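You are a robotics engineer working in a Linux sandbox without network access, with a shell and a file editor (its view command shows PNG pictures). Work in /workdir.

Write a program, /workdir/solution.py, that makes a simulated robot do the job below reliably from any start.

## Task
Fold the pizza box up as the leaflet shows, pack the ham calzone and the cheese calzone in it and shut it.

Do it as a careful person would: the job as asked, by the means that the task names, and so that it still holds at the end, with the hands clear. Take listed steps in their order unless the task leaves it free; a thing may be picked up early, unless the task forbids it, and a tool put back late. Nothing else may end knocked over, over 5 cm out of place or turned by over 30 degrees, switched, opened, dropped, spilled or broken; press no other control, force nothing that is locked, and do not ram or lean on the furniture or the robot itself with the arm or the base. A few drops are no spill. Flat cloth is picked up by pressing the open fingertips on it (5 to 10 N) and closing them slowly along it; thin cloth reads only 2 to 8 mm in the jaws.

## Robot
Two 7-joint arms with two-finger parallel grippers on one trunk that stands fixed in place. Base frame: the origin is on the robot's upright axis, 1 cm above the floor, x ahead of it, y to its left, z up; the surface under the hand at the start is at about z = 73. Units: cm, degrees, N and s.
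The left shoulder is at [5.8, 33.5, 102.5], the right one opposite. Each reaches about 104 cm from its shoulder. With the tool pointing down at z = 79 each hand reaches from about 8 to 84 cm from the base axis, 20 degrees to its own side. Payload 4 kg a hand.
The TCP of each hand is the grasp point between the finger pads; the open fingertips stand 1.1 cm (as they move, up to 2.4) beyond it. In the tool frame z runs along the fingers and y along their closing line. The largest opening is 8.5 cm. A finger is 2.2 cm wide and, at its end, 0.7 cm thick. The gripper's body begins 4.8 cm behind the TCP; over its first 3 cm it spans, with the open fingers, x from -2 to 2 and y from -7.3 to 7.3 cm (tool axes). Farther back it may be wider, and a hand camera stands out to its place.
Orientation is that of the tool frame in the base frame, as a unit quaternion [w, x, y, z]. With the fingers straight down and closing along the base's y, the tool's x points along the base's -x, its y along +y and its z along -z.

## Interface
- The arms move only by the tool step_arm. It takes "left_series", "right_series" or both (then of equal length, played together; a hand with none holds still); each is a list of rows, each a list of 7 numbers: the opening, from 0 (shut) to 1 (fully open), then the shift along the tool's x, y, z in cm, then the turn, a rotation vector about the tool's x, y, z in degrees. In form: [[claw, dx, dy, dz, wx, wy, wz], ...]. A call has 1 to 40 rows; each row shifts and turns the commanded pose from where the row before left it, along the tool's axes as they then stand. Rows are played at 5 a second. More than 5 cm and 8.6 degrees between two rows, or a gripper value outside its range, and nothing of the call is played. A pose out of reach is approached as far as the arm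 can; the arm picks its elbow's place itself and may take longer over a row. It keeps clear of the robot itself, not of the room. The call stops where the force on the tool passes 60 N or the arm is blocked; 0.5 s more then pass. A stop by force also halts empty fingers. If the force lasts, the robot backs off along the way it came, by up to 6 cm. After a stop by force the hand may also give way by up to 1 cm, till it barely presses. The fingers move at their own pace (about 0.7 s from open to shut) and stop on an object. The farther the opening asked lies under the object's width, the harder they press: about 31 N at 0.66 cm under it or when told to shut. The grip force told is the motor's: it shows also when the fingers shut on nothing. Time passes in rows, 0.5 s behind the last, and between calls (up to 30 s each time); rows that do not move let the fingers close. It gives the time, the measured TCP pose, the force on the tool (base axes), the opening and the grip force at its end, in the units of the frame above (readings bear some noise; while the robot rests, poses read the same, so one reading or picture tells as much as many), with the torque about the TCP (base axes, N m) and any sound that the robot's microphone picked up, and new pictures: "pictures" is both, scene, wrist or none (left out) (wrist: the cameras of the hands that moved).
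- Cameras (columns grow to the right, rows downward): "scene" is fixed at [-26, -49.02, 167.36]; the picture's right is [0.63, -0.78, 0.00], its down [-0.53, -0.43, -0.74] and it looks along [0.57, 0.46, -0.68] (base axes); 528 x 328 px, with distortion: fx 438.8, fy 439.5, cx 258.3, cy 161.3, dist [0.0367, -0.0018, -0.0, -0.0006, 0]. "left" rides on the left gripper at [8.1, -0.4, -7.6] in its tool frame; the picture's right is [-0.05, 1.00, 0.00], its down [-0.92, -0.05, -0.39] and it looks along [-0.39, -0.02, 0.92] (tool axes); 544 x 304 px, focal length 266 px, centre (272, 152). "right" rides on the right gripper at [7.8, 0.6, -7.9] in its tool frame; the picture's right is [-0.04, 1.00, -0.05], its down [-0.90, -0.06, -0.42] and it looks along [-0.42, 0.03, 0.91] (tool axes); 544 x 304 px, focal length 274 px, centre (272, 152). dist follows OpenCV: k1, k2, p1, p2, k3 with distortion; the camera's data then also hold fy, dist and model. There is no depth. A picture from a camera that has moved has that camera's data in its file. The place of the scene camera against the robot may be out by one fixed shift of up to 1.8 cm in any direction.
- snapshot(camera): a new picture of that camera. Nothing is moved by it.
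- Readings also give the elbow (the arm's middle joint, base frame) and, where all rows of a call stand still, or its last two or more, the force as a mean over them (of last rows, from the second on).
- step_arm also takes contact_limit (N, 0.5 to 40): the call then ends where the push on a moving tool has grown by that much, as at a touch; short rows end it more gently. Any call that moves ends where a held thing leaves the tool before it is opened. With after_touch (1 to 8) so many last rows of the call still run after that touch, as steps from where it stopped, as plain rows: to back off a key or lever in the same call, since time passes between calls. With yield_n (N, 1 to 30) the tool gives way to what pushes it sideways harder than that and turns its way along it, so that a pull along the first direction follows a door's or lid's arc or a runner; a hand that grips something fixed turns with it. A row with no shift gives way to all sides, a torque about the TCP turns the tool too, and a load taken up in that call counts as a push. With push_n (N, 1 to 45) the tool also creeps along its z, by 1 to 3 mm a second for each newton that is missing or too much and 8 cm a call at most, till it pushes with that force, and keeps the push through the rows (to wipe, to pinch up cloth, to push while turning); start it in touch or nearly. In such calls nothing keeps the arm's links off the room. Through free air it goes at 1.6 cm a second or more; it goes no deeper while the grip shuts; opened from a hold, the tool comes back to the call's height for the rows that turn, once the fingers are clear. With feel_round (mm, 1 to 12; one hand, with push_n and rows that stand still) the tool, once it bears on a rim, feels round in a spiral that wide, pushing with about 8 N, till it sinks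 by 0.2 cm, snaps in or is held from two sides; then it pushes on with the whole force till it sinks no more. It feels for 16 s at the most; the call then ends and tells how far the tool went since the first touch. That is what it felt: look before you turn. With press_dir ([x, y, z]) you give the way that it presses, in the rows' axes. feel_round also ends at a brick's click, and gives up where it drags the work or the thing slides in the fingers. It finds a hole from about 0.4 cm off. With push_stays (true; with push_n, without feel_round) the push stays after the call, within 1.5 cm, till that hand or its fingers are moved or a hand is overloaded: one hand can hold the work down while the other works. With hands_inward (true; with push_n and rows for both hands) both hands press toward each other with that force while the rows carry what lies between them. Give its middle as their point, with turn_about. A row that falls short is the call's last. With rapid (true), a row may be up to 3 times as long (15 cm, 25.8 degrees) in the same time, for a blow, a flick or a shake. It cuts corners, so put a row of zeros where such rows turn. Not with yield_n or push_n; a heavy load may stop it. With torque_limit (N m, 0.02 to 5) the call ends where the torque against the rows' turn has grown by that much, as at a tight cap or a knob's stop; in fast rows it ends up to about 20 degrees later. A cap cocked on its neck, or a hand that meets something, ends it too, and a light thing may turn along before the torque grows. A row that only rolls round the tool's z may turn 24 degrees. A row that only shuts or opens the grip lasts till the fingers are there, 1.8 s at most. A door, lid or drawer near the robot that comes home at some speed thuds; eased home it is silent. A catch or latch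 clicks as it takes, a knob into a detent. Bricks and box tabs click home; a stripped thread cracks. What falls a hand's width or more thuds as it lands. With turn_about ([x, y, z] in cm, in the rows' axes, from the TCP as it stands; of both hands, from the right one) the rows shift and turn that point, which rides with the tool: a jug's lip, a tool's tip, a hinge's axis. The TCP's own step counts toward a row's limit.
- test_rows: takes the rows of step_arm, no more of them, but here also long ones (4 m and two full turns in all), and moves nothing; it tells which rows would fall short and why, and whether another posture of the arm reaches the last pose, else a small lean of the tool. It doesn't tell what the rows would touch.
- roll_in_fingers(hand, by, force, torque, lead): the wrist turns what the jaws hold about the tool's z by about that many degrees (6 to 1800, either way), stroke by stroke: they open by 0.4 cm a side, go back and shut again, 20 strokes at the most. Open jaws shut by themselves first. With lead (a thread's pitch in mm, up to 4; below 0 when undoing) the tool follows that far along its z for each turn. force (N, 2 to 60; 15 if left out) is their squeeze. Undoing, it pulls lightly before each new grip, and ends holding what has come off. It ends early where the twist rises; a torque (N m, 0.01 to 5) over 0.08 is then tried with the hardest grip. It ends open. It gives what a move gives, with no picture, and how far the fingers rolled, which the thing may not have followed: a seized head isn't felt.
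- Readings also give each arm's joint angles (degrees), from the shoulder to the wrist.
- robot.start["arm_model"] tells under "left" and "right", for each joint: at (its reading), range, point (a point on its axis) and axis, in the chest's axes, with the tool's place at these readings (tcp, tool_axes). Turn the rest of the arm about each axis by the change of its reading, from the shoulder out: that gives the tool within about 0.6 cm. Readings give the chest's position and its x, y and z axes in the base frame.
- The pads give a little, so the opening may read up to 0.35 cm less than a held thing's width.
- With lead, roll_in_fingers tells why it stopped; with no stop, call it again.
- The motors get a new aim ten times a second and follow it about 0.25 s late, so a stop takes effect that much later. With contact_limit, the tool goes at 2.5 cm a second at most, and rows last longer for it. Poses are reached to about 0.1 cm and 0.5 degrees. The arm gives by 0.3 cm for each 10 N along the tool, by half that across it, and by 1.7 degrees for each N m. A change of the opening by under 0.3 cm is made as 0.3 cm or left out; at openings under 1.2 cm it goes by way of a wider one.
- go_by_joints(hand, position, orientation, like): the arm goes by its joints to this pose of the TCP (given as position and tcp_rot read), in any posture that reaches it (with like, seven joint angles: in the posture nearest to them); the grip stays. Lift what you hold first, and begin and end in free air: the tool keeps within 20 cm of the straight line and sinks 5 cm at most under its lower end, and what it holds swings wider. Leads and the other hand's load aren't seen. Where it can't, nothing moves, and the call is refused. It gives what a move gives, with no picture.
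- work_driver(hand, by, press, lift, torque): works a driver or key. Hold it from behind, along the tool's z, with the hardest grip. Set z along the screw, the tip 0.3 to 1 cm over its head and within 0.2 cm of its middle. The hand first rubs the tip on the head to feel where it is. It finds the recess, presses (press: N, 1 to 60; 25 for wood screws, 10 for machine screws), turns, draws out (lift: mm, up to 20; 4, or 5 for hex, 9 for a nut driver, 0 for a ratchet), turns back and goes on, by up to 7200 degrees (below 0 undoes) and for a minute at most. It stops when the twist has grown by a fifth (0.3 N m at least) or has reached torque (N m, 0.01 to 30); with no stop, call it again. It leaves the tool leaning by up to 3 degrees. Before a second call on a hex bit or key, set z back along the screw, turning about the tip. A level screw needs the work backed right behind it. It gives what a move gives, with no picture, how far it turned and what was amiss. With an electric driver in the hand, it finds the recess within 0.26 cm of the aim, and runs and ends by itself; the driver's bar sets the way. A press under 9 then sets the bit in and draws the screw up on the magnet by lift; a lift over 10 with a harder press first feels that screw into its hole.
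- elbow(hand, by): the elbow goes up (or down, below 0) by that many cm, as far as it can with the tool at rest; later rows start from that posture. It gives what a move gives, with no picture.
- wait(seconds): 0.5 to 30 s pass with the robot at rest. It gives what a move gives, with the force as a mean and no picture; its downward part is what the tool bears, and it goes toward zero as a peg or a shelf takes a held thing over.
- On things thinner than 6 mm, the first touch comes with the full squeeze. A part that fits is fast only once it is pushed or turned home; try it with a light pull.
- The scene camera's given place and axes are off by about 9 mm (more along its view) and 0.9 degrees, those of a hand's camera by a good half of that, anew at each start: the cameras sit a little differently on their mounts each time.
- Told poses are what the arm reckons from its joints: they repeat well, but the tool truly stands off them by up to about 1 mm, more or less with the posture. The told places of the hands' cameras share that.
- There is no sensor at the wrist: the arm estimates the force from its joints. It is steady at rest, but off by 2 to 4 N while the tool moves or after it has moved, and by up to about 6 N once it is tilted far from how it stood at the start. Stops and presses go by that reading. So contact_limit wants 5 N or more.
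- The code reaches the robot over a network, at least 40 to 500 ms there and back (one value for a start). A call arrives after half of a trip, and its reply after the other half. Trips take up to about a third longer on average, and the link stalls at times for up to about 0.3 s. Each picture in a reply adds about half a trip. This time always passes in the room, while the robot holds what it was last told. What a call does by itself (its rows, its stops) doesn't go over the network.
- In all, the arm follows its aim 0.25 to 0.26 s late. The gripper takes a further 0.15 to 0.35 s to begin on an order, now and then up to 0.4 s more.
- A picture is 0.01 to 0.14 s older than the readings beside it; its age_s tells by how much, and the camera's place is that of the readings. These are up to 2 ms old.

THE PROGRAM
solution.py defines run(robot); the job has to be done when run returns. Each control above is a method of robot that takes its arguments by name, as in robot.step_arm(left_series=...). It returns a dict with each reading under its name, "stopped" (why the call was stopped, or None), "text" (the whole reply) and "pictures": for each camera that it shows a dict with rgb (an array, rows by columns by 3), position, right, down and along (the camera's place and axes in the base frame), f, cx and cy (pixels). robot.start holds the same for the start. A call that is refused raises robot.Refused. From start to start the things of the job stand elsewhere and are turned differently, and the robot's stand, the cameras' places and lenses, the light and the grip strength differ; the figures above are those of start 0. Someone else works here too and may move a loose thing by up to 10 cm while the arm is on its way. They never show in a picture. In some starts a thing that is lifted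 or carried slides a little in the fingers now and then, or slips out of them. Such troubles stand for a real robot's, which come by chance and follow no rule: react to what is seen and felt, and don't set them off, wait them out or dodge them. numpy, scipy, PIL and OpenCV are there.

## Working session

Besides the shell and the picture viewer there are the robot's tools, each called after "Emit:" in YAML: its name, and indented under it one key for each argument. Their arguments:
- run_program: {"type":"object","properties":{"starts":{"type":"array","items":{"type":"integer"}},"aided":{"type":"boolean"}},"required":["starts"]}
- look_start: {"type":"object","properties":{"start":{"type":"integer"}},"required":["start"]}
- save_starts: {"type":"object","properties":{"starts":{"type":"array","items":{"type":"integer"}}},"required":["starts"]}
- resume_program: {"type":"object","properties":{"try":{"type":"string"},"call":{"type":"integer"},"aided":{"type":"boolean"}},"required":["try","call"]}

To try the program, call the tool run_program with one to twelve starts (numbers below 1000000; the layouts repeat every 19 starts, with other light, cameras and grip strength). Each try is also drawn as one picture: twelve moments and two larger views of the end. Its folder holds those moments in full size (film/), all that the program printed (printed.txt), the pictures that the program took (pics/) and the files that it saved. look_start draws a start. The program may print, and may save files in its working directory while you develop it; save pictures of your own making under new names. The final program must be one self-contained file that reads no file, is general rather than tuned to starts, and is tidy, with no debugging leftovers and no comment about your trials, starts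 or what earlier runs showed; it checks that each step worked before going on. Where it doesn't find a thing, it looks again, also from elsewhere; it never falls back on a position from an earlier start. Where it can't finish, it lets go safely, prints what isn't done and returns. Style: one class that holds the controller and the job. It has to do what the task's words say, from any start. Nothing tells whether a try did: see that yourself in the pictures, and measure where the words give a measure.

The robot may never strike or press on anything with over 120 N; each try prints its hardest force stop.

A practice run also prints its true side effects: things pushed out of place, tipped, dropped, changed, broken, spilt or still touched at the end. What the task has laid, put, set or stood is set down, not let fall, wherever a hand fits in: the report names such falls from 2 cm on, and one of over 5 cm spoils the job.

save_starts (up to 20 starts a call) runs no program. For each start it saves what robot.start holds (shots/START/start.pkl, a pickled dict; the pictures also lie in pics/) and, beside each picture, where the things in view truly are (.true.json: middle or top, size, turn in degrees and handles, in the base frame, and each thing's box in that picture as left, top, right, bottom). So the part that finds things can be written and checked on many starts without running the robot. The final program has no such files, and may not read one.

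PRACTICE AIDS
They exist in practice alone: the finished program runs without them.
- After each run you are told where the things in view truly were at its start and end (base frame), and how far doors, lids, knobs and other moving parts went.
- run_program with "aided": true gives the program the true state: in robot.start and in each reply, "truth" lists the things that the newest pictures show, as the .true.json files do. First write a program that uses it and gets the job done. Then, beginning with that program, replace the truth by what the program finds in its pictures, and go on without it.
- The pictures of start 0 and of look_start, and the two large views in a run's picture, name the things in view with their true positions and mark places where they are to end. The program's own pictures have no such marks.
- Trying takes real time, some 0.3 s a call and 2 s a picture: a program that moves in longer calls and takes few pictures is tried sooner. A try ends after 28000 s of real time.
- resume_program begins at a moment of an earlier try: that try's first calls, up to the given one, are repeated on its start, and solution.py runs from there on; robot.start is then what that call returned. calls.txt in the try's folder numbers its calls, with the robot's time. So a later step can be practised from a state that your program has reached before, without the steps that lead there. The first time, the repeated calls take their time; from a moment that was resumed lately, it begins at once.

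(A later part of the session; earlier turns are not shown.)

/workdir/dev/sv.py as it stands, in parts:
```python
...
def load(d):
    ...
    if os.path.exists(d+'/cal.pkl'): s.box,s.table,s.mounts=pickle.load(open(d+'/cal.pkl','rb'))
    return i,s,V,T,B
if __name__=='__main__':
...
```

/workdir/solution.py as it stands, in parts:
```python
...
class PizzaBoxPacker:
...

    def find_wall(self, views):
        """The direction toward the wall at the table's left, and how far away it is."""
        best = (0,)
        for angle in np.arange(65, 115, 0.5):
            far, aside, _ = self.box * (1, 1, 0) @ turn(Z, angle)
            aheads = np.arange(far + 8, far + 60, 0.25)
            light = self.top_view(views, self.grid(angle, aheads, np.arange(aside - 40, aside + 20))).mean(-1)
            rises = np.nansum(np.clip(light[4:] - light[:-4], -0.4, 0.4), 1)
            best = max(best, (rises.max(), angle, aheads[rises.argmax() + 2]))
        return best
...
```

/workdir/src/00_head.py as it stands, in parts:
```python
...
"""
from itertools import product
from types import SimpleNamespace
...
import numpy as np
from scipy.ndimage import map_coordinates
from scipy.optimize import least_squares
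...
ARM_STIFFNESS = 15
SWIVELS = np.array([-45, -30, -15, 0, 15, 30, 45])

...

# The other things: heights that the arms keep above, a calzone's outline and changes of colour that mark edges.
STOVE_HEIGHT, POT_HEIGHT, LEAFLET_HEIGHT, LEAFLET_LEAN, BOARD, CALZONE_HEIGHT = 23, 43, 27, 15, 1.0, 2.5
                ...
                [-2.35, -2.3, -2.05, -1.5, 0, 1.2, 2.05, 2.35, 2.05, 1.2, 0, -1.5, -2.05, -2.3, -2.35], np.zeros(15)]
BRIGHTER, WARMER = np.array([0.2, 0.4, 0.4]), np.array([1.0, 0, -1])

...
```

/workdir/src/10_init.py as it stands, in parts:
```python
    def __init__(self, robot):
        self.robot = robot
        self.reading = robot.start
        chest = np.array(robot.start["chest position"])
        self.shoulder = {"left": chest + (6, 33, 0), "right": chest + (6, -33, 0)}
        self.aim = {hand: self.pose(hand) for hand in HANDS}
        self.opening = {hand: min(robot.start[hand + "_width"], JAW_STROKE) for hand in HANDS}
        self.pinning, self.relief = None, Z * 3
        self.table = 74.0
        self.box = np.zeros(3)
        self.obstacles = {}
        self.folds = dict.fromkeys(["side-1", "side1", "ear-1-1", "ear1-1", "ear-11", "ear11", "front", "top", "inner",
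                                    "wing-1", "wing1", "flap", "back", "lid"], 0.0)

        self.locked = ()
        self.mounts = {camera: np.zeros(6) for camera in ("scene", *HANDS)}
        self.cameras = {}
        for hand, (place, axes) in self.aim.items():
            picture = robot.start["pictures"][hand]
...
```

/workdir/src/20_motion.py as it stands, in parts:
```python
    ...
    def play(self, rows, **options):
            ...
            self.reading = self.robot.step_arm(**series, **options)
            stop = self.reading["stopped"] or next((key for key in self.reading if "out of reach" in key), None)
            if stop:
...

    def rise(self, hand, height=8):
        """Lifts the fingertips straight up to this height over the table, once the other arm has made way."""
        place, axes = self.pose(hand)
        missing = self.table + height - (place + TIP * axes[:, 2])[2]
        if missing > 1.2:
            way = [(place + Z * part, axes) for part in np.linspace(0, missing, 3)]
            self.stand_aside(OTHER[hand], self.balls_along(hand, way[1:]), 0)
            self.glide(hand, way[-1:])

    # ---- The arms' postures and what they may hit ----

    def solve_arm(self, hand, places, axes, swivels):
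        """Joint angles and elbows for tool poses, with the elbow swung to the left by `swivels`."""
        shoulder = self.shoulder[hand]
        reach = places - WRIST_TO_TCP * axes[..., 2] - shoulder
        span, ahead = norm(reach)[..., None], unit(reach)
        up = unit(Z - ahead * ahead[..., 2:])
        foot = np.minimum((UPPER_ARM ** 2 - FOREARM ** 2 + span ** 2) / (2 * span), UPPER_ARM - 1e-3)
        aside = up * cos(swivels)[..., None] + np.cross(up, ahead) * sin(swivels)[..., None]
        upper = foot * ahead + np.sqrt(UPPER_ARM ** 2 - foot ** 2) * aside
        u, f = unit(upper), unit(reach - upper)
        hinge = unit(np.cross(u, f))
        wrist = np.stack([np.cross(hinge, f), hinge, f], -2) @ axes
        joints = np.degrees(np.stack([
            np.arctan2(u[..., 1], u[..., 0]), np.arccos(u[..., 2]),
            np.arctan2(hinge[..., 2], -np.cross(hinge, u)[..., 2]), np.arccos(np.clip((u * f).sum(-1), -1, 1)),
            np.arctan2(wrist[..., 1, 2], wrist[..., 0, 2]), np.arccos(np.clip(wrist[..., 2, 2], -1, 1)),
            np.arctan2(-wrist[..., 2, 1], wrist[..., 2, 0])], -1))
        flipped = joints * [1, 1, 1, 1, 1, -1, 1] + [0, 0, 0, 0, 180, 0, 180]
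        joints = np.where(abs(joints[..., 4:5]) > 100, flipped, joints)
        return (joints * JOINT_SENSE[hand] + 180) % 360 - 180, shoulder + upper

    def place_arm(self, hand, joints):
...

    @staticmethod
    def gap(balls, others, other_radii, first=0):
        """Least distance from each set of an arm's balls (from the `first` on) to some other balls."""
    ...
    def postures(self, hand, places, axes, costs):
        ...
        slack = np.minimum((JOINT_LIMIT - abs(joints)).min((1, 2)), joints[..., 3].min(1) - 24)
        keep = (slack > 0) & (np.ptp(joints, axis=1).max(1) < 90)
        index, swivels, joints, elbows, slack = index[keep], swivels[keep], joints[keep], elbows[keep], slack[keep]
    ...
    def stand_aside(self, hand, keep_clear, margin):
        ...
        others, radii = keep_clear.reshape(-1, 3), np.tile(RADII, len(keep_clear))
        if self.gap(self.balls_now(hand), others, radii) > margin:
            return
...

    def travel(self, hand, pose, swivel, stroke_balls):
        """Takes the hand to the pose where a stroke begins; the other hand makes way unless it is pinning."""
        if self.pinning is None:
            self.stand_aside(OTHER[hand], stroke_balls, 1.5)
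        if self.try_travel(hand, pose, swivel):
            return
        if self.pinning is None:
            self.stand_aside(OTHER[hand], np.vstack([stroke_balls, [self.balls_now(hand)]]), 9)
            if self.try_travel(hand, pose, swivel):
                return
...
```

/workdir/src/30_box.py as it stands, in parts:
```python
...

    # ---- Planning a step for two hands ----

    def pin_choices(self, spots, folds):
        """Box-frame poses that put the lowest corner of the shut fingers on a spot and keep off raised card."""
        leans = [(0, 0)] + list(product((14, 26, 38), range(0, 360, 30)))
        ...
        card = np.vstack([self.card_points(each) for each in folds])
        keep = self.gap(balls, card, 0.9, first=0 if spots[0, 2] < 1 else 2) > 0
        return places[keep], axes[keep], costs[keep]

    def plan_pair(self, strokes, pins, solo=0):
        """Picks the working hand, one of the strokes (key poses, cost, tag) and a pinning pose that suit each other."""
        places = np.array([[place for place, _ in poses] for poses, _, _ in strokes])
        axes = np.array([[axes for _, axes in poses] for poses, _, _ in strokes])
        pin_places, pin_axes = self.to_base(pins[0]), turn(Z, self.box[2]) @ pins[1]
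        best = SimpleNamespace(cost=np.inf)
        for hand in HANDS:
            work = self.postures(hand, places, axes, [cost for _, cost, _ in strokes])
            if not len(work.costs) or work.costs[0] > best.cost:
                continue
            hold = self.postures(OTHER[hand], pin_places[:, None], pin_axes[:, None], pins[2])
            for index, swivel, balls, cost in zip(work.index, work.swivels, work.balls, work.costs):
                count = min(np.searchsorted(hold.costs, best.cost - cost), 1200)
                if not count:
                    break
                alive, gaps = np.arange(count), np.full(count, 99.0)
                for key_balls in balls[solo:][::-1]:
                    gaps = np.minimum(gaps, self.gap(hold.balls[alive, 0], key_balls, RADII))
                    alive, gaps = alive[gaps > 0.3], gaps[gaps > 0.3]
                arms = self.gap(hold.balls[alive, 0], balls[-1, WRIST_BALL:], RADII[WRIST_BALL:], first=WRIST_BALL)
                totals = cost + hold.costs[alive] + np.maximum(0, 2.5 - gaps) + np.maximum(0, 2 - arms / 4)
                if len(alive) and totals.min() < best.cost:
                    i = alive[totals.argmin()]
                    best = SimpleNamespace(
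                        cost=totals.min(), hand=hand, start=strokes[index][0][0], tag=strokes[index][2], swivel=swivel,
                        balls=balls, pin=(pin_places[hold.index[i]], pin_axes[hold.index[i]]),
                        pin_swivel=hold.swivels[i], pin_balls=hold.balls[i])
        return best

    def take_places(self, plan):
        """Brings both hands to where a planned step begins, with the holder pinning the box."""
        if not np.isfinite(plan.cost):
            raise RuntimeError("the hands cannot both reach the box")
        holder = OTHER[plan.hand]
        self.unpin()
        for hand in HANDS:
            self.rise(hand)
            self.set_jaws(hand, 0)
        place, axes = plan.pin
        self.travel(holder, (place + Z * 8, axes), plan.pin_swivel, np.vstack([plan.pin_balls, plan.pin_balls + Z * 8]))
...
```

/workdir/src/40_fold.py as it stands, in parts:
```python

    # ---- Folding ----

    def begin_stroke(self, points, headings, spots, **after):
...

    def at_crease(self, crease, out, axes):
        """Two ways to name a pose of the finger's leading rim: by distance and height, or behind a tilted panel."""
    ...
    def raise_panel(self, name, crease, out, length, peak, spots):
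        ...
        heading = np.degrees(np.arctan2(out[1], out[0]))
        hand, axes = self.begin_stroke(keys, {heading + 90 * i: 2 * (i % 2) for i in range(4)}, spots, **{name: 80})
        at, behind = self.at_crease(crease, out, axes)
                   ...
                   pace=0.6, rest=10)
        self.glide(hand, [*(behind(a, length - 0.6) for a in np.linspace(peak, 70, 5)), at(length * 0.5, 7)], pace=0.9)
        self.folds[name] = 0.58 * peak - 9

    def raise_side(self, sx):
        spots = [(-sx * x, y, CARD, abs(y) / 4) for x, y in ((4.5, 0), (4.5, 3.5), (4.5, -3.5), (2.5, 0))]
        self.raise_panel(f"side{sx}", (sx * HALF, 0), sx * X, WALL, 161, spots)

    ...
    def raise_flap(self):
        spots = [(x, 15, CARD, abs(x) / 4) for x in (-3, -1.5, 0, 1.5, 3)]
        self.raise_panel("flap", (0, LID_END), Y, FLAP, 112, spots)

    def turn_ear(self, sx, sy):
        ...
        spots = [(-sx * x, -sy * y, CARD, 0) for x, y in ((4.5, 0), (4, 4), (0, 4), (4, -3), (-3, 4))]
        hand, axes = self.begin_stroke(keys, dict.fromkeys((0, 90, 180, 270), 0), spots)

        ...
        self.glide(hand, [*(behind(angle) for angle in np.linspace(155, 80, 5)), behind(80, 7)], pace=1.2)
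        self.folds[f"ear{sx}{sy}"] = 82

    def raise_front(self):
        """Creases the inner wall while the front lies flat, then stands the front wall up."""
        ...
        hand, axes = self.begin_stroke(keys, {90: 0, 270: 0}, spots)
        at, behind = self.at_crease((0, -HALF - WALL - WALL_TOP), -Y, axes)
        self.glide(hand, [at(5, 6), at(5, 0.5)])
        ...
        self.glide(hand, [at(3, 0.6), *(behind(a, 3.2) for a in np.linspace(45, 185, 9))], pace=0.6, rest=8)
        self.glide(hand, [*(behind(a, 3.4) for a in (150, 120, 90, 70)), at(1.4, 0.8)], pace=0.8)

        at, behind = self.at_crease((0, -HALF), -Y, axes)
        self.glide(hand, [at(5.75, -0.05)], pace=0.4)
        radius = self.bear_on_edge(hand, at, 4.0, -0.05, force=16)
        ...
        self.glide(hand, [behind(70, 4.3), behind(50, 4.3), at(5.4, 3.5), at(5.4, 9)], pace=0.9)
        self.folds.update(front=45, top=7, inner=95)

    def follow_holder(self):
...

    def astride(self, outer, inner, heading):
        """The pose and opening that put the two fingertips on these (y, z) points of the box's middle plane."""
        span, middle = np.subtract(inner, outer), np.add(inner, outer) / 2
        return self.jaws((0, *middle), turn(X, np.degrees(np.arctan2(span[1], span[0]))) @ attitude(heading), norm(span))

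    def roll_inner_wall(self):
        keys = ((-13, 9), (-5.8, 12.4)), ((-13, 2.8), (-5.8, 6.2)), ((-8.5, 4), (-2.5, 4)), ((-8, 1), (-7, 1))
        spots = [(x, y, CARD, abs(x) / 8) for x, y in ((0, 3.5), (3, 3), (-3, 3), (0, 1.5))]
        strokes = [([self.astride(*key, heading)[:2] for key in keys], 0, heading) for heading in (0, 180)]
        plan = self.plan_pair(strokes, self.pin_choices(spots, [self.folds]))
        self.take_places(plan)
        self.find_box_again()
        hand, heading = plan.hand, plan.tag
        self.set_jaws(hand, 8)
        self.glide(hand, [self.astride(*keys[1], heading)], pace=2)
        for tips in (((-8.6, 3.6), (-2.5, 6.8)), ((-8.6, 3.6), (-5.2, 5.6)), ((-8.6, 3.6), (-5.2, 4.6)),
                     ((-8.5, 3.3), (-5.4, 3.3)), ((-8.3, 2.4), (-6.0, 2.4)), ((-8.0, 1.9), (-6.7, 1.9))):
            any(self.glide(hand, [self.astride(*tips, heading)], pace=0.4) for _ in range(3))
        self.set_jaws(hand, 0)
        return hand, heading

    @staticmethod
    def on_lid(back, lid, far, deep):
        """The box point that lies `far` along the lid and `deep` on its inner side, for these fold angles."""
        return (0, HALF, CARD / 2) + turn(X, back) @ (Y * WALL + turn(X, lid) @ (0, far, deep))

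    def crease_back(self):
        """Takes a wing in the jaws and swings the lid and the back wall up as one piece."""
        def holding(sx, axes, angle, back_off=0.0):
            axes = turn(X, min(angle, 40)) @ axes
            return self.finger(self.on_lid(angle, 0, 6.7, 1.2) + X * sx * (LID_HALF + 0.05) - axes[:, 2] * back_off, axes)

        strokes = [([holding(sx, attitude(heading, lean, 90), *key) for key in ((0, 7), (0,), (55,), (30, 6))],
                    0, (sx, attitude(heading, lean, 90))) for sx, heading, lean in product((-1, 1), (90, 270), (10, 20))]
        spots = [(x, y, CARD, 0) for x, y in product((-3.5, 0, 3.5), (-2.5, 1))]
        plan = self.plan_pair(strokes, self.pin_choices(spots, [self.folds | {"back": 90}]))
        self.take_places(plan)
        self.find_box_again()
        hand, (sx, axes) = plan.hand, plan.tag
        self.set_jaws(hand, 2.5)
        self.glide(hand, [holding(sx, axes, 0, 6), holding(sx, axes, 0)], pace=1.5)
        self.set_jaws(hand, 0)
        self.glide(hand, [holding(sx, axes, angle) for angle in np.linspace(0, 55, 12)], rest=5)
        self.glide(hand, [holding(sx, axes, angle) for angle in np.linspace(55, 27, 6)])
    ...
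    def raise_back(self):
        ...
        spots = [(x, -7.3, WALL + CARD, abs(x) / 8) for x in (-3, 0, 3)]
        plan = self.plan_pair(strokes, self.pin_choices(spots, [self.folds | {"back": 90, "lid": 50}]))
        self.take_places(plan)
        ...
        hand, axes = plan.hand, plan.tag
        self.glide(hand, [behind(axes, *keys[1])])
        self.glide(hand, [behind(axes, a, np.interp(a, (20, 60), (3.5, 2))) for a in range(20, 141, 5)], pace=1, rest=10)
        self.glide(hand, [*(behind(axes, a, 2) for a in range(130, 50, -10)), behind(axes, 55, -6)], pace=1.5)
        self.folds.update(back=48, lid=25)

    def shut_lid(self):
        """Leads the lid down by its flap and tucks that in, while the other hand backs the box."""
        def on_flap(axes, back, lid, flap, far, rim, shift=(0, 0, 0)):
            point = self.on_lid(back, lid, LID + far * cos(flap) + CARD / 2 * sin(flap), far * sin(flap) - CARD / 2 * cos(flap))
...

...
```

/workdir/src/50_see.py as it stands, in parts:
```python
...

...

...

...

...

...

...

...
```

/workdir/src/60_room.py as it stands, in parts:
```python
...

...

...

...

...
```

View /workdir/v/a.png

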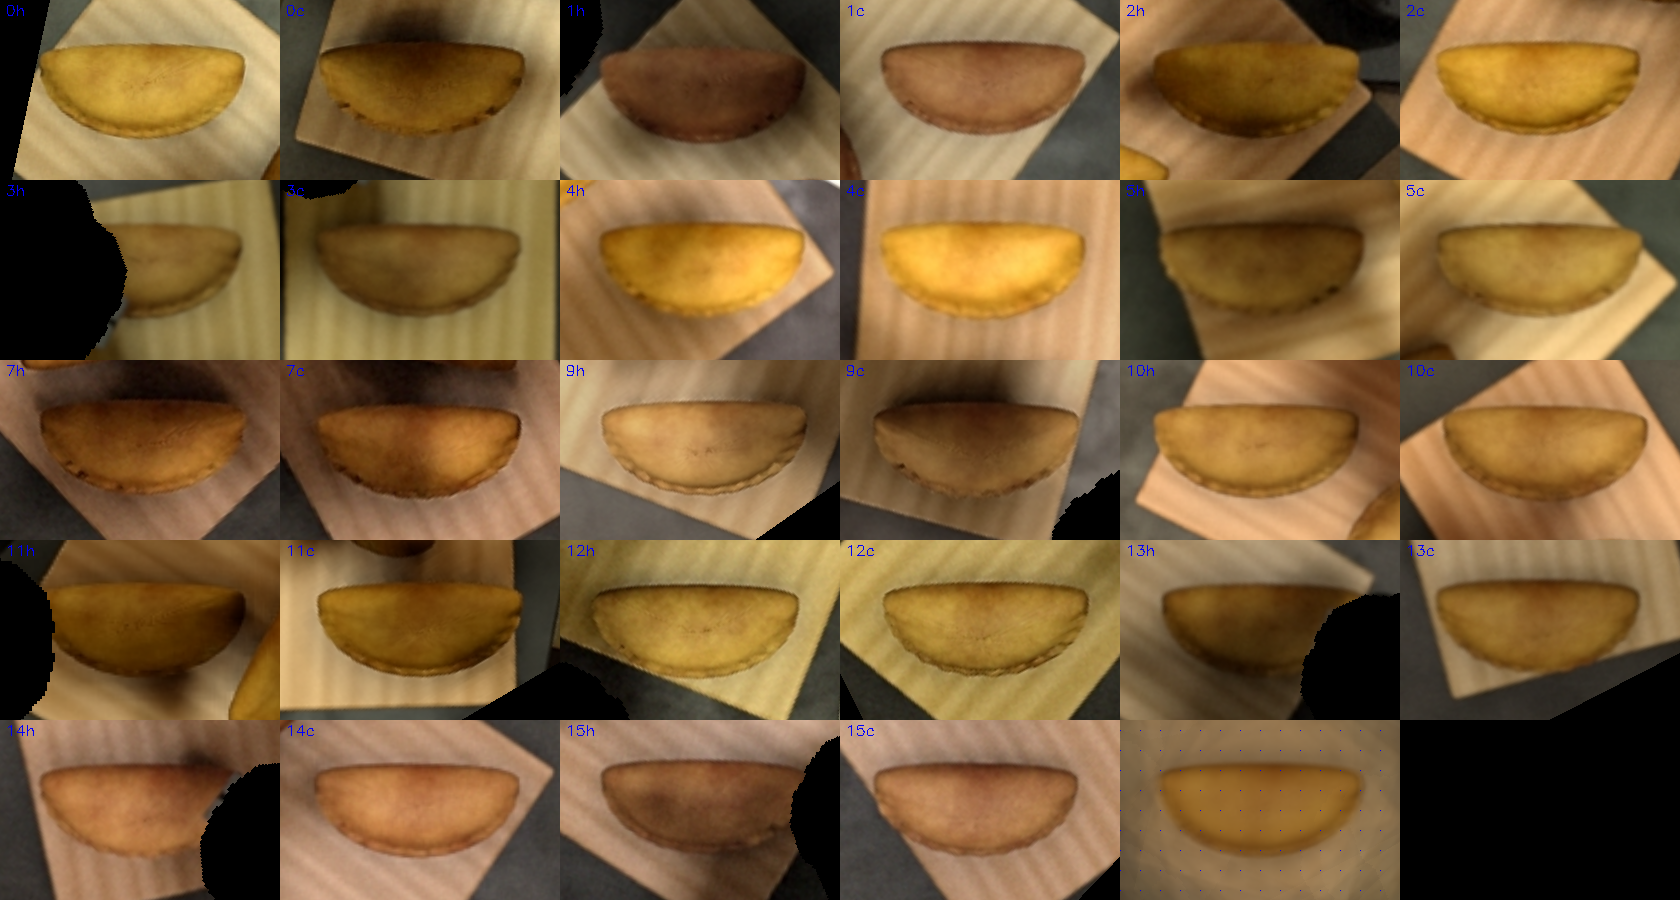

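```bash
cd /workdir && sed -i 's/+ " on the board" \* (np.prod(size) > 150)/+ (" on the board" if np.prod(size) > 150 else "")/' src/60_room.py && python3 dev/mk.py && rm v/a.png && python3 /tmp/t.py; sed -n '/^def main/,$p' runs/036_start8/solution.py | cut -c1-260;  grep -v go_b runs/036_start8/all.txt | cut -c1-170
```

```text
0 w69.8 1.4s 2 | 0.51(0.3,0) 0.34(7.2,132) 0.30(7.5,-144) | 0.50(0.4,0) 0.36(7.3,-135) 0.33(6.5,-138)
1 w70.0 1.3s 1 | 0.56(0.1,2) 0.37(6.8,-52) 0.36(0.4,-1) 0.33(5.1,137) 0.32(4.6,38) 0.32(8.9,-142) | 0.58(0.2,2) 0.43(0.2,2) 0.38(6.4,-52) 0.34(7.9,-154) 0.33(4.8,38)
2 w69.2 1.4s 1 | 0.50(0.1,-1) 0.37(5.9,119) 0.36(7.0,-41) 0.36(0.2,1) 0.33(10.1,-67) 0.32(4.4,139) 0.31(6.2,-61) | 0.49(0.1,-1) 0.47(0.3,1) 0.37(6.2,136) 0.37(5.9,-61) 0.34(5.0,-151) 0.33(4.2,-151) 0.33(7.2,-44) 0.31(12.3,-44)
3 w69.3 1.4s 2 | 0.52(0.3,1) 0.42(0.4,-3) 0.34(17.8,157) 0.32(8.3,-117) 0.31(5.0,73) 0.30(23.0,-14) 0.30(3.7,-62) 0.30(6.8,-86) | 0.51(0.3,1) 0.32(0.3,-3) 0.31(5.1,-89) 0.30(5.7,91)
4 w69.0 1.3s 1 | 0.55(0.1,0) 0.46(0.2,2) 0.36(6.6,-127) 0.36(4.0,6) 0.35(10.6,-87) 0.32(6.2,93) | 0.57(0.3,0) 0.47(0.2,5) 0.37(6.2,53) 0.36(6.5,-124) 0.36(6.6,-37) 0.36(3.9,3) 0.30(5.1,3)
5 w69.5 1.3s 1 | 0.51(0.3,-3) 0.50(0.2,-3) 0.37(5.6,-15) 0.33(8.6,-30) 0.33(8.9,138) 0.33(4.3,138) 0.32(5.0,42) 0.30(4.7,147) | 0.54(0.5,3) 0.51(0.3,3) 0.38(4.5,-15) 0.35(5.8,-18) 0.33(12.7,147) 0.33(6.5,-45) 0.32(7.8,141) 0.32(5.1,141)
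7 w69.2 1.4s 1 | 0.43(1.0,0) 0.40(0.2,-2) 0.31(10.3,60) | 0.57(0.2,0) 0.51(0.4,-2) 0.33(4.6,-120) 0.31(4.3,150)
9 w69.2 1.4s 1 | 0.53(0.3,0) 0.42(0.5,6) 0.37(9.1,-75) 0.34(4.2,-165) 0.34(12.6,-69) 0.32(4.8,-15) 0.32(6.7,-72) 0.32(6.6,-66) | 0.56(0.2,-3) 0.44(0.2,0) 0.37(8.7,-75) 0.35(10.2,-69) 0.34(7.2,-75) 0.34(9.5,-66) 0.33(7.0,-66) 0.32(5.0,-168) 0.31(4.9,174)
10 w69.0 1.4s 1 | 0.49(0.5,1) 0.48(0.4,2) 0.32(4.5,-127) 0.31(4.4,40) 0.31(4.4,-155) 0.31(8.4,-124) | 0.53(0.2,-1) 0.49(0.3,1) 0.35(5.2,25) 0.32(4.5,-127) 0.30(8.4,22)
11 w69.8 1.4s 1 | 0.45(6.0,35) 0.40(5.9,-157) 0.40(0.3,-2) 0.39(0.4,-1) 0.33(7.4,-86) 0.30(5.1,173) 0.30(8.7,-77) | 0.58(0.0,-1) 0.51(0.0,1) 0.38(5.6,29) 0.35(5.4,-151) 0.35(8.5,119) 0.34(6.2,-154) 0.31(4.9,-178) 0.31(8.9,94)
12 w69.2 1.4s 1 | 0.44(0.2,-3) 0.43(0.1,2) 0.32(6.1,-49) | 0.56(0.5,-4) 0.56(0.1,0) 0.33(6.4,-46) 0.31(5.1,-18) 0.30(6.4,-60)
13 w69.0 1.3s 1 | 0.51(0.3,1) 0.41(0.2,0) 0.35(7.7,-150) 0.33(5.3,174) 0.33(4.7,-14) 0.32(6.6,-14) 0.31(4.4,-144) | 0.44(0.1,1) 0.40(0.5,3) 0.36(6.9,36) 0.33(4.2,30) 0.32(8.3,-101) 0.31(4.1,-176)
14 w69.5 1.4s 1 | 0.57(0.3,1) 0.43(0.1,-4) 0.36(4.1,34) 0.32(5.9,37) 0.31(4.3,53) 0.31(9.0,-97) | 0.53(0.2,-2) 0.49(0.2,2) 0.34(4.7,41) 0.34(6.6,151) 0.32(8.2,-103) 0.31(7.0,34) 0.30(4.2,31)
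15 w70.0 1.4s 1 | 0.48(0.3,0) 0.44(0.2,-1) 0.37(4.2,21) 0.34(6.2,32) 0.31(4.6,-142) 0.31(7.3,54) 0.30(4.4,-126) | 0.58(0.2,2) 0.57(0.5,3) 0.35(4.4,21) 0.34(7.3,54) 0.31(4.0,144)
def main(robot):
    s=Aided(robot); s.room8(); h=s.h; o=OTHER[h]; s.robot.loud=True
    s.aim[o]=s.pose(o); s.unpin(); s.snap(); s.find_box_again()
    C=[(sx,hd,lean) for sx in(-1,1) for hd in (0,90,180,270) for lean in (20,30,40)]
    P=[s.finger((sx*6,-7.15,5),attitude(hd,lean,90-90*sx),sx*X) for sx,hd,lean in C]
    f=s.postures(o,np.array([[p] for p,_ in P]),np.array([[p] for _,p in P]),[(c[2]/30)**2 for c in C])
    g=s.gap(f.balls[:,0],s.balls_now(h),RADII); i=np.flatnonzero(g>1)[0]; log(C[f.index[i]],g[i]); p,R=P[f.index[i]]
    log(s.try_travel(o,(p+Z*2,R),f.swivels[i]))
    press=dict(push_stays=True,press_dir=(R.T@-Z).tolist())
    s.glide(o,[(p+Z*.6,R)])
    for F in (20,32,45): s.glide(o,rest=6,push_n=F,**press); s.snap(h)
    s.aim[o]=s.pose(o); s.pinning=o
    s.set_jaws(h,1.6); s.set_jaws(h,0); s.snap(h)
    s.set_jaws(h,4); s.unpin(); s.glide(h,[s.jaws((0,-7.3,9),attitude(s.hd),4)],pictures='both'); s.aim[h]=s.pose(h); s.mark('roll'); s.robot.loud=False
    s.folds.update(front=90,top=90,inner=90)
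    if s.robot.T['front wall']['now']<80: return
    for sx in(-1,1): s.raise_wing(sx); s.snap(); s.mark('wing')
    s.raise_flap(); s.snap(); s.mark('flap')
115 step t=260.9 l[0.1 2.2 1.1] F[1 1 0]  # LS=88 RS=88 LFE=90 RFE=90 LBE=82 RBE=82 FW=91 WT=44 IW=126 piz[ 39.3  12.   75.  -89.    1. ] ham[ 53.9  -9.2  77.  110.    0.
116 step t=262.1 l[0.2 2.3 8.7] F[0 1 0]  # WT=49 
117 snap t=None  # WT=51 IW=124 
(1, 0, 40) 1.7922945069646614
False
118 step t=268.7 l[ 4.7 -6.5  6.5] F[0 1 0]  # WT=58 IW=121 {'left hand out of reach, approached as far as the arm can': 'row 17 (row 17: the arm would meet the other arm
119 step t=270.5 l[ 4.7 -6.4  4.9] F[-2 -1 20]  # piz[ 39.3  12.   74.8 -89.    0. ] 
120 snap t=None  #  
121 step t=272.7 l[ 4.7 -6.4  4.9] F[-5 -2 34]  # WT=60 IW=119 
122 snap t=None  #  
123 step t=274.6 l[ 4.7 -6.3  4.7] F[-6 -3 43]  # WT=80 IW=100 {'heard': 'click, click'}
124 snap t=None  #  
125 step t=275.9 r[ 0.  -7.4  1.9] F[ 0  1 -2] w1.56 g0  # WT=93 IW=88 
126 step t=277.2 r[ 0.  -7.4  1.9] F[ 0  2 -2] w0.96 g30 pin[ 0.   0.  -0.2]  # WT=94 IW=86 
127 snap t=None  #  
128 step t=278.9 r[ 0.  -7.4  2. ] F[-1  1 -1] w4.04 g0  #  
129 step t=280.1 l[ 4.6 -6.5  5. ] F[ 0  0 -1]  # WT=93 
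130 step t=281.3 l[ 4.8 -6.7 12.1] F[  6  -1 -14]  #  
131 step t=284.1 r[-0.1 -8.3  3.1] F[ 0  0 -2] w4.04 g0  #  {'stopped': 'stopped in row 2 (right hand): the arm was blocked (hand on the other arm); the commanded pose is
== roll call 131 t=284.1 box[ 39.3  12.  -89.3] LS=90 RS=90 LFE=90 RFE=90? LBE=82 RBE=82 FW=89 WT=93 IW=86
132 step t=285.9 r[-0.2 -7.6  2.9] F[ 0  1 -1] w0.96 g29  # IW=89 piz[ 39.   12.1  74.8 -88.    0. ] {'the left upper arm leant on something, up to 19 N': ''}
133 step t=288.7 l[  2.6 -13.7   9.9] F[15  2  2]  # piz[ 38.8  12.7  75.  -88.    1. ] {'left hand out of reach, approached as far as the arm can': 'row 6 (row 6: the ar
134 step t=289.5 l[  2.6 -13.7   9.9] F[15  2  2]  #  {'left hand out of reach, approached as far as the arm can': 'row 1 (row 1: the arm would meet the other arm; short 
135 step t=290.4 l[  2.6 -13.7   9.9] F[16  1  2]  #  {'left hand out of reach, approached as far as the arm can': 'row 1 (row 1: the arm would meet the other arm; short 
137 step t=295.9 l[11.  -9.4 12.8] F[0 1 1]  #  {'left hand out of reach, approached as far as the arm can': 'row 7 (row 7: the arm would meet the other arm; short by 0.6
138 step t=299.4 l[10.9 -9.5 11.7] F[ 0  1 -1]  #  
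141 step t=309.4 r[-2.1 19.9  7.5] F[-5  6  6] w2.84 g30  # LBE=82 RBE=82 BW=19 piz[ 59.7   8.1  77.4 175.   19. ] {'stopped': 'stopped in row 3 (right hand): the force o
142 step t=311.2 r[-3.3 19.9  4.9] F[-17  10  14] w3.04 g30  # BW=10 piz[ 59.7   8.4  76.  176.    9. ] 
143 step t=312.9 r[-4.1 20.9  2.7] F[-1  0 31] w3.16 g30  # WT=81 IW=100 BW=7 LID=-3 piz[ 59.4   8.7  74.8 165.    0. ] ham[ 39.  -12.7  77.  124.    0. ] che[  30.   -15
144 step t=314.6 r[-4.  21.1  2.8] F[0 2 4] w1.56 g30  # BW=11 LID=-0 piz[ 55.7  10.4  74.8 132.    0. ] ham[ 30.4  -8.   76.7 110.    9. ] che[  27.5  -15.7   77.  -116.
145 step t=315.9 r[-4.2 21.3  2.8] F[ 6 -5 25] w1.48 g29  # WT=78 IW=103 piz[ 55.9  10.4  74.8 133.    0. ] 
147 step t=323.7 l[ 2.9 -5.2  7.3] F[ 15 -41  -3] pin[-0.7  0.1 -0.2]  # piz[ 56.3  10.   74.8 132.    0. ] {'left hand out of reach, approached as far as the arm can': '
148 step t=324.5 l[ 2.9 -5.1  7.3] F[ 16 -41  -2] pin[-0.  0.  0.]  #  {'left hand out of reach, approached as far as the arm can': 'row 1 (row 1: the arm would meet the 
149 step t=325.3 l[ 2.9 -5.1  7.3] F[ 16 -41  -2]  #  {'left hand out of reach, approached as far as the arm can': 'row 1 (row 1: the arm would meet the other arm; short 
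150 step t=326.1 l[ 2.9 -5.1  7.3] F[ 15 -41  -2]  #  {'left hand out of reach, approached as far as the arm can': 'row 1 (row 1: the arm would meet the other arm; short 
151 step t=326.8 l[ 2.9 -5.1  7.3] F[ 16 -41  -2]  #  {'left hand out of reach, approached as far as the arm can': 'row 1 (row 1: the arm would meet the other arm; short 
152 step t=327.6 l[ 2.9 -5.1  7.3] F[ 16 -41  -2]  #  {'left hand out of reach, approached as far as the arm can': 'row 1 (row 1: the arm would meet the other arm; short 
.py", line 649, in run
    try: main(robot)
         ~~~~^^^^^^^
  File "solution.py", line 667, in main
    for sx in(-1,1): s.raise_wing(sx); s.snap(); s.mark('wing')
                     ~~~~~~~~~~~~^^^^
  File "solution.py", line 507, in raise_wing
    self.raise_panel(f"wing{sx}", (sx * LID_HALF, 20), sx * X, WING, 165, spots)
    ~~~~~~~~~~~~~~~~^^^^^^^^^^^^^^^^^^^^^^^^^^^^^^^^^^^^^^^^^^^^^^^^^^^^^^^^^^^^
  File "solution.py", line 493, in raise_panel
    radius = self.bear_on_edge(hand, at, length - 1.1, -0.05)
  File "solution.py", line 483, in bear_on_edge
    raise RuntimeError("the finger finds no hold on the card's edge")
RuntimeError: the finger finds no hold on the card's edge
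```

View /workdir/v/a.png

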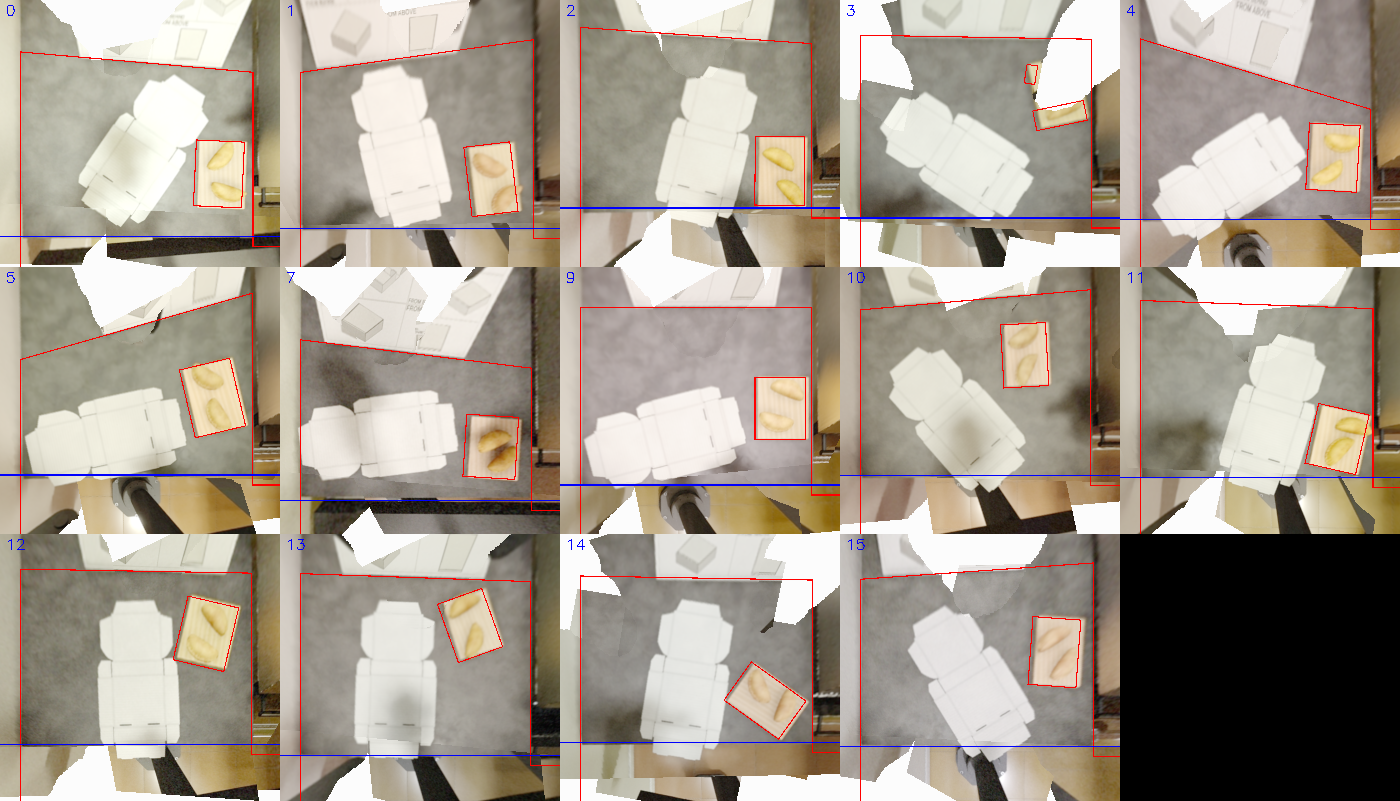

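```bash
cd /workdir && python3 - <<'E'
p='/workdir/src/60_room.py'; s=open(p).read()
a=s.index('    def find_calzones')
s=s[:a]+'''    def find_calzones(self, view, middle, reach, foot, T=0.4, S=1.5, W=2, N=5, TH=0.15):
        """The calzones that a picture shows round a place, `foot` above the table, by their half-moon outline."""
        steps = np.arange(-reach - 6, reach + 6, 0.12)
        grid = self.grid(middle, 0, steps, steps, foot + 0.6)
        ahead, aside = np.gradient(self.colours(view, grid) @ np.c_[BRIGHTER, W * WARMER], 0.12, axis=(0, 1))
        *edges, power = (gaussian_filter(part.sum(-1), S) for part in
                         (ahead ** 2 - aside ** 2, 2 * ahead * aside, ahead ** 2 + aside ** 2))
        edges = turn(Z, np.arange(0, 360, 10))[:, :2, 0] @ np.stack(edges, 1) / (power[:, None] + T ** 2)
        edges = np.float32(np.nan_to_num(edges, nan=0.25))
        outline = along_line(CALZONE, 0.6)[:-1]
        tangents = np.roll(outline, -1, 0) - np.roll(outline, 1, 0)
        normals = np.degrees(np.arctan2(tangents[:, 1], tangents[:, 0])) + 90
        size, yaws, scores = len(steps) - 100, np.arange(0, 360, 3), []
        for yaw in yaws:
            cells = np.int32(outline @ turn(Z, -yaw) / 0.12 + 50.5)
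            fits = [edges[i:i + size, round(normal / 5) % 36, j:j + size] for (i, j, _), normal in zip(cells, normals + yaw)]
            arcs = np.array([arc.mean(0) for arc in np.array_split(fits, N)])
            scores.append((arcs.mean(0) + arcs.min(0)) / 2)
        grid, found = grid[50:-50, 50:-50], []
        scores = np.array(scores) * cv2.erode(np.uint8(~(self.warmth(view, grid) < 0.3)), np.ones((19, 19)))
        while scores.max() > TH:
            k, i, j = np.unravel_index(scores.argmax(), scores.shape)
            found.append(SimpleNamespace(place=grid[i, j] - Z * 0.6, yaw=yaws[k], score=scores.max()))
            scores *= norm(grid - grid[i, j]) > 4
        return found
'''
open(p,'w').write(s)
E
sed -i 's/import map_coordinates/import gaussian_filter/' src/00_head.py
sed -i "s#    return i,s,V,T,B#    if os.path.exists(d+'/room.pkl'): s.__dict__.update(pickle.load(open(d+'/room.pkl','rb')))\n    return i,s,V,T,B#" dev/sv.py
python3 dev/mk.py; cat > /tmp/t2.py <<'E'
import sys; sys.path.insert(0,'/workdir/dev')
from sv import *
L=[load(d) for d in runs()]
for kw in eval(sys.argv[1]):
  G=[];F=[];E=[]; t=time.time()
  for i,s,V,T,B in L:
    for v in V[7:9]:
        for c in s.find_calzones(v,np.mean([T[k]['centre'] for k in ('ham calzone','cheese calzone')],0),10,1,**kw):
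            k=min(('ham calzone','cheese calzone'),key=lambda k:norm(c.place[:2]-T[k]['centre'][:2]))
            e=norm(c.place[:2]-T[k]['centre'][:2]),abs((c.yaw-T[k]['yaw']+180)%360-180)
            if e[0]<1.5 and e[1]<15: G.append(c.score); E.append(e)
            else: F.append(c.score)
  print(kw,len(G),np.sort(G)[:7],np.median(G).round(2),np.sort(F)[-4:],np.mean(E,0),np.max(E,0),round((time.time()-t)/28,1),flush=True)
E
python3 /tmp/t2.py "[{},dict(T=.25),dict(S=1),dict(W=1)]" & python3 /tmp/t2.py "[dict(W=3),dict(N=7),dict(T=.6),dict(S=1,N=6,T=.3)]"; wait
```

```text
{'W': 3} 56 [0.36 0.42 0.49 0.49 0.54 0.65 0.68] 0.87 [0.47 0.5  0.51 0.52] [0.28 1.27] [1.01 7.  ] 0.1
{} 56 [0.41 0.43 0.48 0.49 0.53 0.64 0.65] 0.84 [0.44 0.48 0.49 0.5 ] [0.26 1.39] [0.64 7.  ] 0.2
{'N': 7} 56 [0.41 0.42 0.49 0.51 0.54 0.55 0.59] 0.84 [0.38 0.39 0.39 0.4 ] [0.25 1.18] [0.67 4.  ] 0.2
{'T': 0.25} 56 [0.36 0.42 0.49 0.49 0.54 0.66 0.66] 0.87 [0.48 0.51 0.52 0.52] [0.28 1.34] [1.01 7.  ] 0.2
{'T': 0.6} 56 [0.39 0.42 0.46 0.48 0.51 0.6  0.61] 0.82 [0.41 0.44 0.45 0.46] [0.23 1.2 ] [0.51 6.  ] 0.2
{'S': 1} 56 [0.44 0.44 0.5  0.5  0.54 0.69 0.69] 0.87 [0.43 0.48 0.48 0.5 ] [0.24 1.07] [0.5 3. ] 0.1
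{'S': 1, 'N': 6, 'T': 0.3} 56 [0.43 0.43 0.52 0.53 0.53 0.56 0.66] 0.88 [0.42 0.42 0.45 0.48] [0.24 1.02] [0.57 3.  ] 0.2
{'W': 1} 56 [0.4  0.41 0.45 0.48 0.51 0.53 0.53] 0.77 [0.41 0.45 0.46 0.46] [0.24 1.39] [0.58 6.  ] 0.1
```

```bash
cd /workdir && cp -r src /tmp/src_old && python3 - <<'E'
def edit(p,*pairs):
    p='/workdir/src/'+p; s=open(p).read()
    for a,b in pairs:
        if isinstance(a,tuple):
            i=s.index(a[0]); j=s.index(a[1],i) if a[1] else len(s); s=s[:i]+b+s[j:]
        else:
            assert s.count(a)==1,(p,a,s.count(a)); s=s.replace(a,b)
    open(p,'w').write(s)
open('/workdir/dev/ed.py','w').write('''def edit(p,*pairs):
    """edit('20_motion.py',(old,new),((from,upto),new),...)"""
    p=p if p[0]=='/' else '/workdir/src/'+p; s=open(p).read()
    for a,b in pairs:
        if isinstance(a,tuple):
            i=s.index(a[0]); j=s.index(a[1],i) if a[1] else len(s); s=s[:i]+b+s[j:]
        else:
            assert s.count(a)==1,(p,a,s.count(a)); s=s.replace(a,b)
    open(p,'w').write(s)
''')
edit('60_room.py',(', T=0.4, S=1.5, W=2, N=5, TH=0.15',''),('W * WARMER','2 * WARMER'),('sum(-1), S)','sum(-1), 1)'),('T ** 2','0.16'),('fits, N)','fits, 7)'),('> TH','> 0.5'),
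 (('    def find_room','        _, stove'),'''    def find_wall(self, views):
        return self.find_edge(views, np.arange(65, 115, 0.5), (8, 60), (-40, 20), [BRIGHTER])

    def find_room(self, views):
        """Finds the wall on the left, the stove on the right, the table's front edge and the leaflet at its back."""
        left, wall = self.find_wall(views)
        to_wall = self.box[:2] @ wall[:2] - wall[3]
        self.obstacles = {"wall": np.array([wall])}
'''),
 ('''        on_table = (around @ self.table_edges[:, :3].T > self.table_edges[:, 3]).all(-1)
        return self.colours(view, grid) @ WARMER - np.nanpercentile(self.colours(view, around)[on_table] @ WARMER, 30)''',
  '''        neutral = np.nanpercentile(self.colours(view, around)[self.on_table(around)] @ WARMER, 20)
        return self.colours(view, grid) @ WARMER - neutral'''),
 ('    def warmth','''    def on_table(self, points, margins=0.0):
        return (points @ self.table_edges[:, :3].T > self.table_edges[:, 3] + margins).all(-1)

    def warmth'''),
 ('''        golden &= (grid @ self.table_edges[:, :3].T > self.table_edges[:, 3] + (1.5, 0, 0.5)).all(-1)
        golden = cv2.morphologyEx(np.uint8(golden), ''','''        golden = cv2.morphologyEx(np.uint8(golden & self.on_table(grid, (1.5, 0, 0.5))), '''))
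edit('00_head.py',('from itertools','from functools import partial\nfrom itertools'),
('''# The other things''','''# The creases in the leaflet's order: the angle at which each comes to rest, and the least that will do.
STAGES = [{"side-1": (84, 76), "side1": (84, 76)},
          {"ear-1-1": (82, 68), "ear1-1": (82, 68), "ear-11": (82, 68), "ear11": (82, 68)},
          {"inner": (95, 65)}, {"front": (45, 30)}, {"top": (93, 75)},
          {"wing-1": (88, 83), "wing1": (88, 83), "flap": (57, 42)}, {"back": (22, 12)}, {"lid": (23, 10)}]
RESTS = {name: rest for stage in STAGES for name, (rest, _) in stage.items()}
FOLLOWERS = {"front": {"top": 7}, "lid": {"back": 46},
             "top": {"side-1": 90, "side1": 90, "ear-1-1": 90, "ear1-1": 90, "front": 89, "inner": 86}}
TRAY_STEPS, LID_STEPS = list(RESTS)[:9], list(RESTS)[9:] + ["shut"]

# The other things'''),
('''BRIGHTER, WARMER =''','''BERTHS = np.array([(-2.9, 0.4, CARD), (2.9, 0.4, CARD)])
BRIGHTER, WARMER ='''))
open('/workdir/src/10_init.py','w').write('''
    def __init__(self, robot):
        self.robot, self.reading = robot, robot.start
        chest = np.array(robot.start["chest position"])
        self.shoulder = {"left": chest + (6, 33, 0), "right": chest + (6, -33, 0)}
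        self.aim = {hand: self.pose(hand) for hand in HANDS}
        self.opening = {hand: min(robot.start[hand + "_width"], JAW_STROKE) for hand in HANDS}
        self.pinning, self.gripping, self.relief, self.clicks = None, None, Z * 3, 0
        self.cameras, self.mounts = {}, {camera: np.zeros(6) for camera in ("scene", *HANDS)}
        for hand, (place, axes) in self.aim.items():
            picture = robot.start["pictures"][hand]
            self.cameras[hand] = (picture["position"] - place) @ axes, unit(picture["along"] @ axes + 0.7 * Z)
        self.table, self.table_middle, self.table_edges, self.obstacles, self.patches = 74.0, None, None, {}, []
        self.box, self.folds = np.zeros(3), dict.fromkeys(RESTS, 0.0)
        points, _, out, _ = self.rims(self.folds)
        self.cut = np.isinf(self.first_hit(self.panels(self.folds).values(), Z * 99, points + 0.05 * out))

''')
edit('20_motion.py',
('''            stop = self.reading["stopped"] or''','''            self.clicks += (self.reading.get("heard") or "").count("click")
            stop = self.reading["stopped"] or'''),
(('    def rise','    # ---- The arms'),'''    def rise(self, hand, height=8):
        """Lifts the fingertips to this height over the table, straight up or along the tool, as there is more room."""
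        place, axes = self.pose(hand)
        missing = self.table + height - (place + TIP * axes[:, 2])[2]
        if missing > 1.2:
            ways = [[(place + way * missing * part, axes) for part in (0.5, 1)] for way in (Z, axes[:, 2] / axes[2, 2])]
            balls = np.array([self.balls_along(hand, way) for way in ways])
            gaps = np.minimum(self.gap(balls, self.balls_now(OTHER[hand]), RADII), self.room_gap(balls))
            best = np.minimum(gaps.min(1), 1.5).argmax()
            self.stand_aside(OTHER[hand], balls[best], 0)
            self.glide(hand, ways[best][-1:])

    def let_go(self):
        """Opens the jaws a little from what they hold; a calzone is first set down."""
        hand = self.gripping
        if hand:
            place, axes = self.pose(hand)
            drop = (place + TIP * axes[:, 2])[2] - self.table - BOARD
            if self.opening[hand] > 3 and self.reading[hand + "_finger_force"] > 1 and drop > 1.5:
                self.glide(hand, [(place - Z * drop, axes)], pace=0.5, contact_limit=5)
            self.gripping = None
            self.set_jaws(hand, max(self.reading[hand + "_width"] + 0.9, 2.5))

    def free_hands(self):
        """Takes both hands off the work, the higher one first."""
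        self.unpin()
        self.let_go()
        for hand in sorted(HANDS, key=lambda each: -self.pose(each)[0][2]):
            self.rise(hand)
            self.set_jaws(hand, 0)

'''),
('keep = (slack > 0) & (np.ptp(joints, axis=1).max(1) < 90)','keep = (slack > 0) & (abs(np.diff(joints, axis=1)) < 90).all((1, 2))'),
('if self.gap(self.balls_now(hand), others, radii) > margin:','if hand in (self.pinning, self.gripping) or self.gap(self.balls_now(hand), others, radii) > margin:'),
(('    def travel',None),'''    def travel(self, hand, pose, swivel, stroke_balls):
        """Takes the hand to the pose where a stroke begins; the other hand makes way unless it holds the box."""
        self.stand_aside(OTHER[hand], stroke_balls, 1.5)
        if not self.try_travel(hand, pose, swivel):
            self.stand_aside(OTHER[hand], np.vstack([stroke_balls, [self.balls_now(hand)]]), 9)
            if not self.try_travel(hand, pose, swivel):
                raise RuntimeError(f"the {hand} hand finds no free way")

'''))
edit('30_box.py',
(('    # ---- Planning a step for two hands','    def pin_choices'),'    # ---- Planning: a stroke is a list of key poses, with a cost and a tag that names it ----\n\n'),
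('"""Box-frame poses that put the lowest corner of the shut fingers on a spot and keep off raised card."""','"""Poses that put the lowest corner of the shut fingers on a spot (x, y, z, cost) and keep off raised card."""'),
(('        keep = self.gap(balls, card',None),'''        keep = self.gap(balls, card, 0.9, first=0 if spots[0, 2] < 1 else 2) > 0
        keep &= self.on_table(self.to_base(spots[:, :3]), 1.5)
        return self.to_base(places[keep])[:, None], turn(Z, self.box[2]) @ axes[keep, None], costs[keep]

    @staticmethod
    def stacked(strokes):
        places, axes = (np.array([[pose[part] for pose in poses] for poses, _, _ in strokes]) for part in (0, 1))
        return places, axes, [cost for _, cost, _ in strokes]

    def plan_solo(self, strokes, hands=HANDS):
        """Picks the hand and the stroke that suit each other best."""
        best = SimpleNamespace(cost=np.inf)
        for hand in hands if strokes else ():
            work = self.postures(hand, *self.stacked(strokes))
            if len(work.costs) and work.costs[0] < best.cost:
                poses, _, tag = strokes[work.index[0]]
                best = SimpleNamespace(cost=work.costs[0], hand=hand, poses=poses, tag=tag, swivel=work.swivels[0],
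                                       balls=work.balls[0], pin=None)
        return best

    def pick_pin(self, pins, hold, stroke_balls, limit=np.inf):
        """The best of the holder's postures that leaves room for a stroke of the other arm, or None."""
        alive = np.arange(min(np.searchsorted(hold.costs, limit), 1200))
        gaps = np.full(len(alive), 99.0)
        for balls in stroke_balls[::-1]:
            gaps = np.minimum(gaps, self.gap(hold.balls[alive, 0], balls, RADII))
            alive, gaps = alive[gaps > 0.3], gaps[gaps > 0.3]
        arms = self.gap(hold.balls[alive, 0], stroke_balls[-1, WRIST_BALL:], RADII[WRIST_BALL:], first=WRIST_BALL)
        costs = hold.costs[alive] + np.maximum(0, 2.5 - gaps) + np.maximum(0, 2 - arms / 4)
        if costs.min(initial=np.inf) >= limit:
            return None
        best = alive[costs.argmin()]
        return SimpleNamespace(cost=costs.min(), swivel=hold.swivels[best], balls=hold.balls[best],
                               pose=(pins[0][hold.index[best], 0], pins[1][hold.index[best], 0]))

    def plan_pair(self, strokes, pins, hands=HANDS, alone=0):
        """Picks a hand, a stroke and a pin for the other hand. The first `alone` poses are passed without the pin."""
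        best = SimpleNamespace(cost=np.inf)
        for hand in hands if strokes else ():
            work = self.postures(hand, *self.stacked(strokes))
            if not len(work.costs) or work.costs[0] > best.cost:
                continue
            hold = self.postures(OTHER[hand], *pins)
            for index, swivel, balls, cost in zip(work.index, work.swivels, work.balls, work.costs):
                pin = self.pick_pin(pins, hold, balls[alone:], best.cost - cost)
                if pin:
                    poses, _, tag = strokes[index]
                    best = SimpleNamespace(cost=cost + pin.cost, hand=hand, poses=poses, tag=tag, swivel=swivel,
                                           balls=balls, pin=pin)
        return best

    def take_places(self, plan):
        """Brings the working hand to where its stroke begins, after the other has pinned the box if that is planned."""
        if plan.cost == np.inf:
            raise RuntimeError("the work is out of reach")
        if plan.pin:
            holder, (place, axes), balls = OTHER[plan.hand], plan.pin.pose, plan.pin.balls
            self.travel(holder, (place + Z * 8, axes), plan.pin.swivel, np.vstack([balls, balls + Z * 8]))
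            self.track_box([holder])
            self.pin(holder, plan.pin.pose)
        self.travel(plan.hand, plan.poses[0][:2], plan.swivel, plan.balls)

'''))
edit('40_fold.py',
(('\n    # ---- Folding','    def at_crease'),'''    # ---- Folding: each step yields its plan, and goes on once the hands have taken their places ----

    def plan_stroke(self, points, headings, spots, support, **after):
        """Plans a stroke through box points with the fingers down. The `support` point has to lie on the table."""
        strokes = [([self.finger(point, attitude(heading)) for point in points], cost, attitude(heading))
                   for heading, cost in headings.items() if self.on_table(self.to_base(support))]
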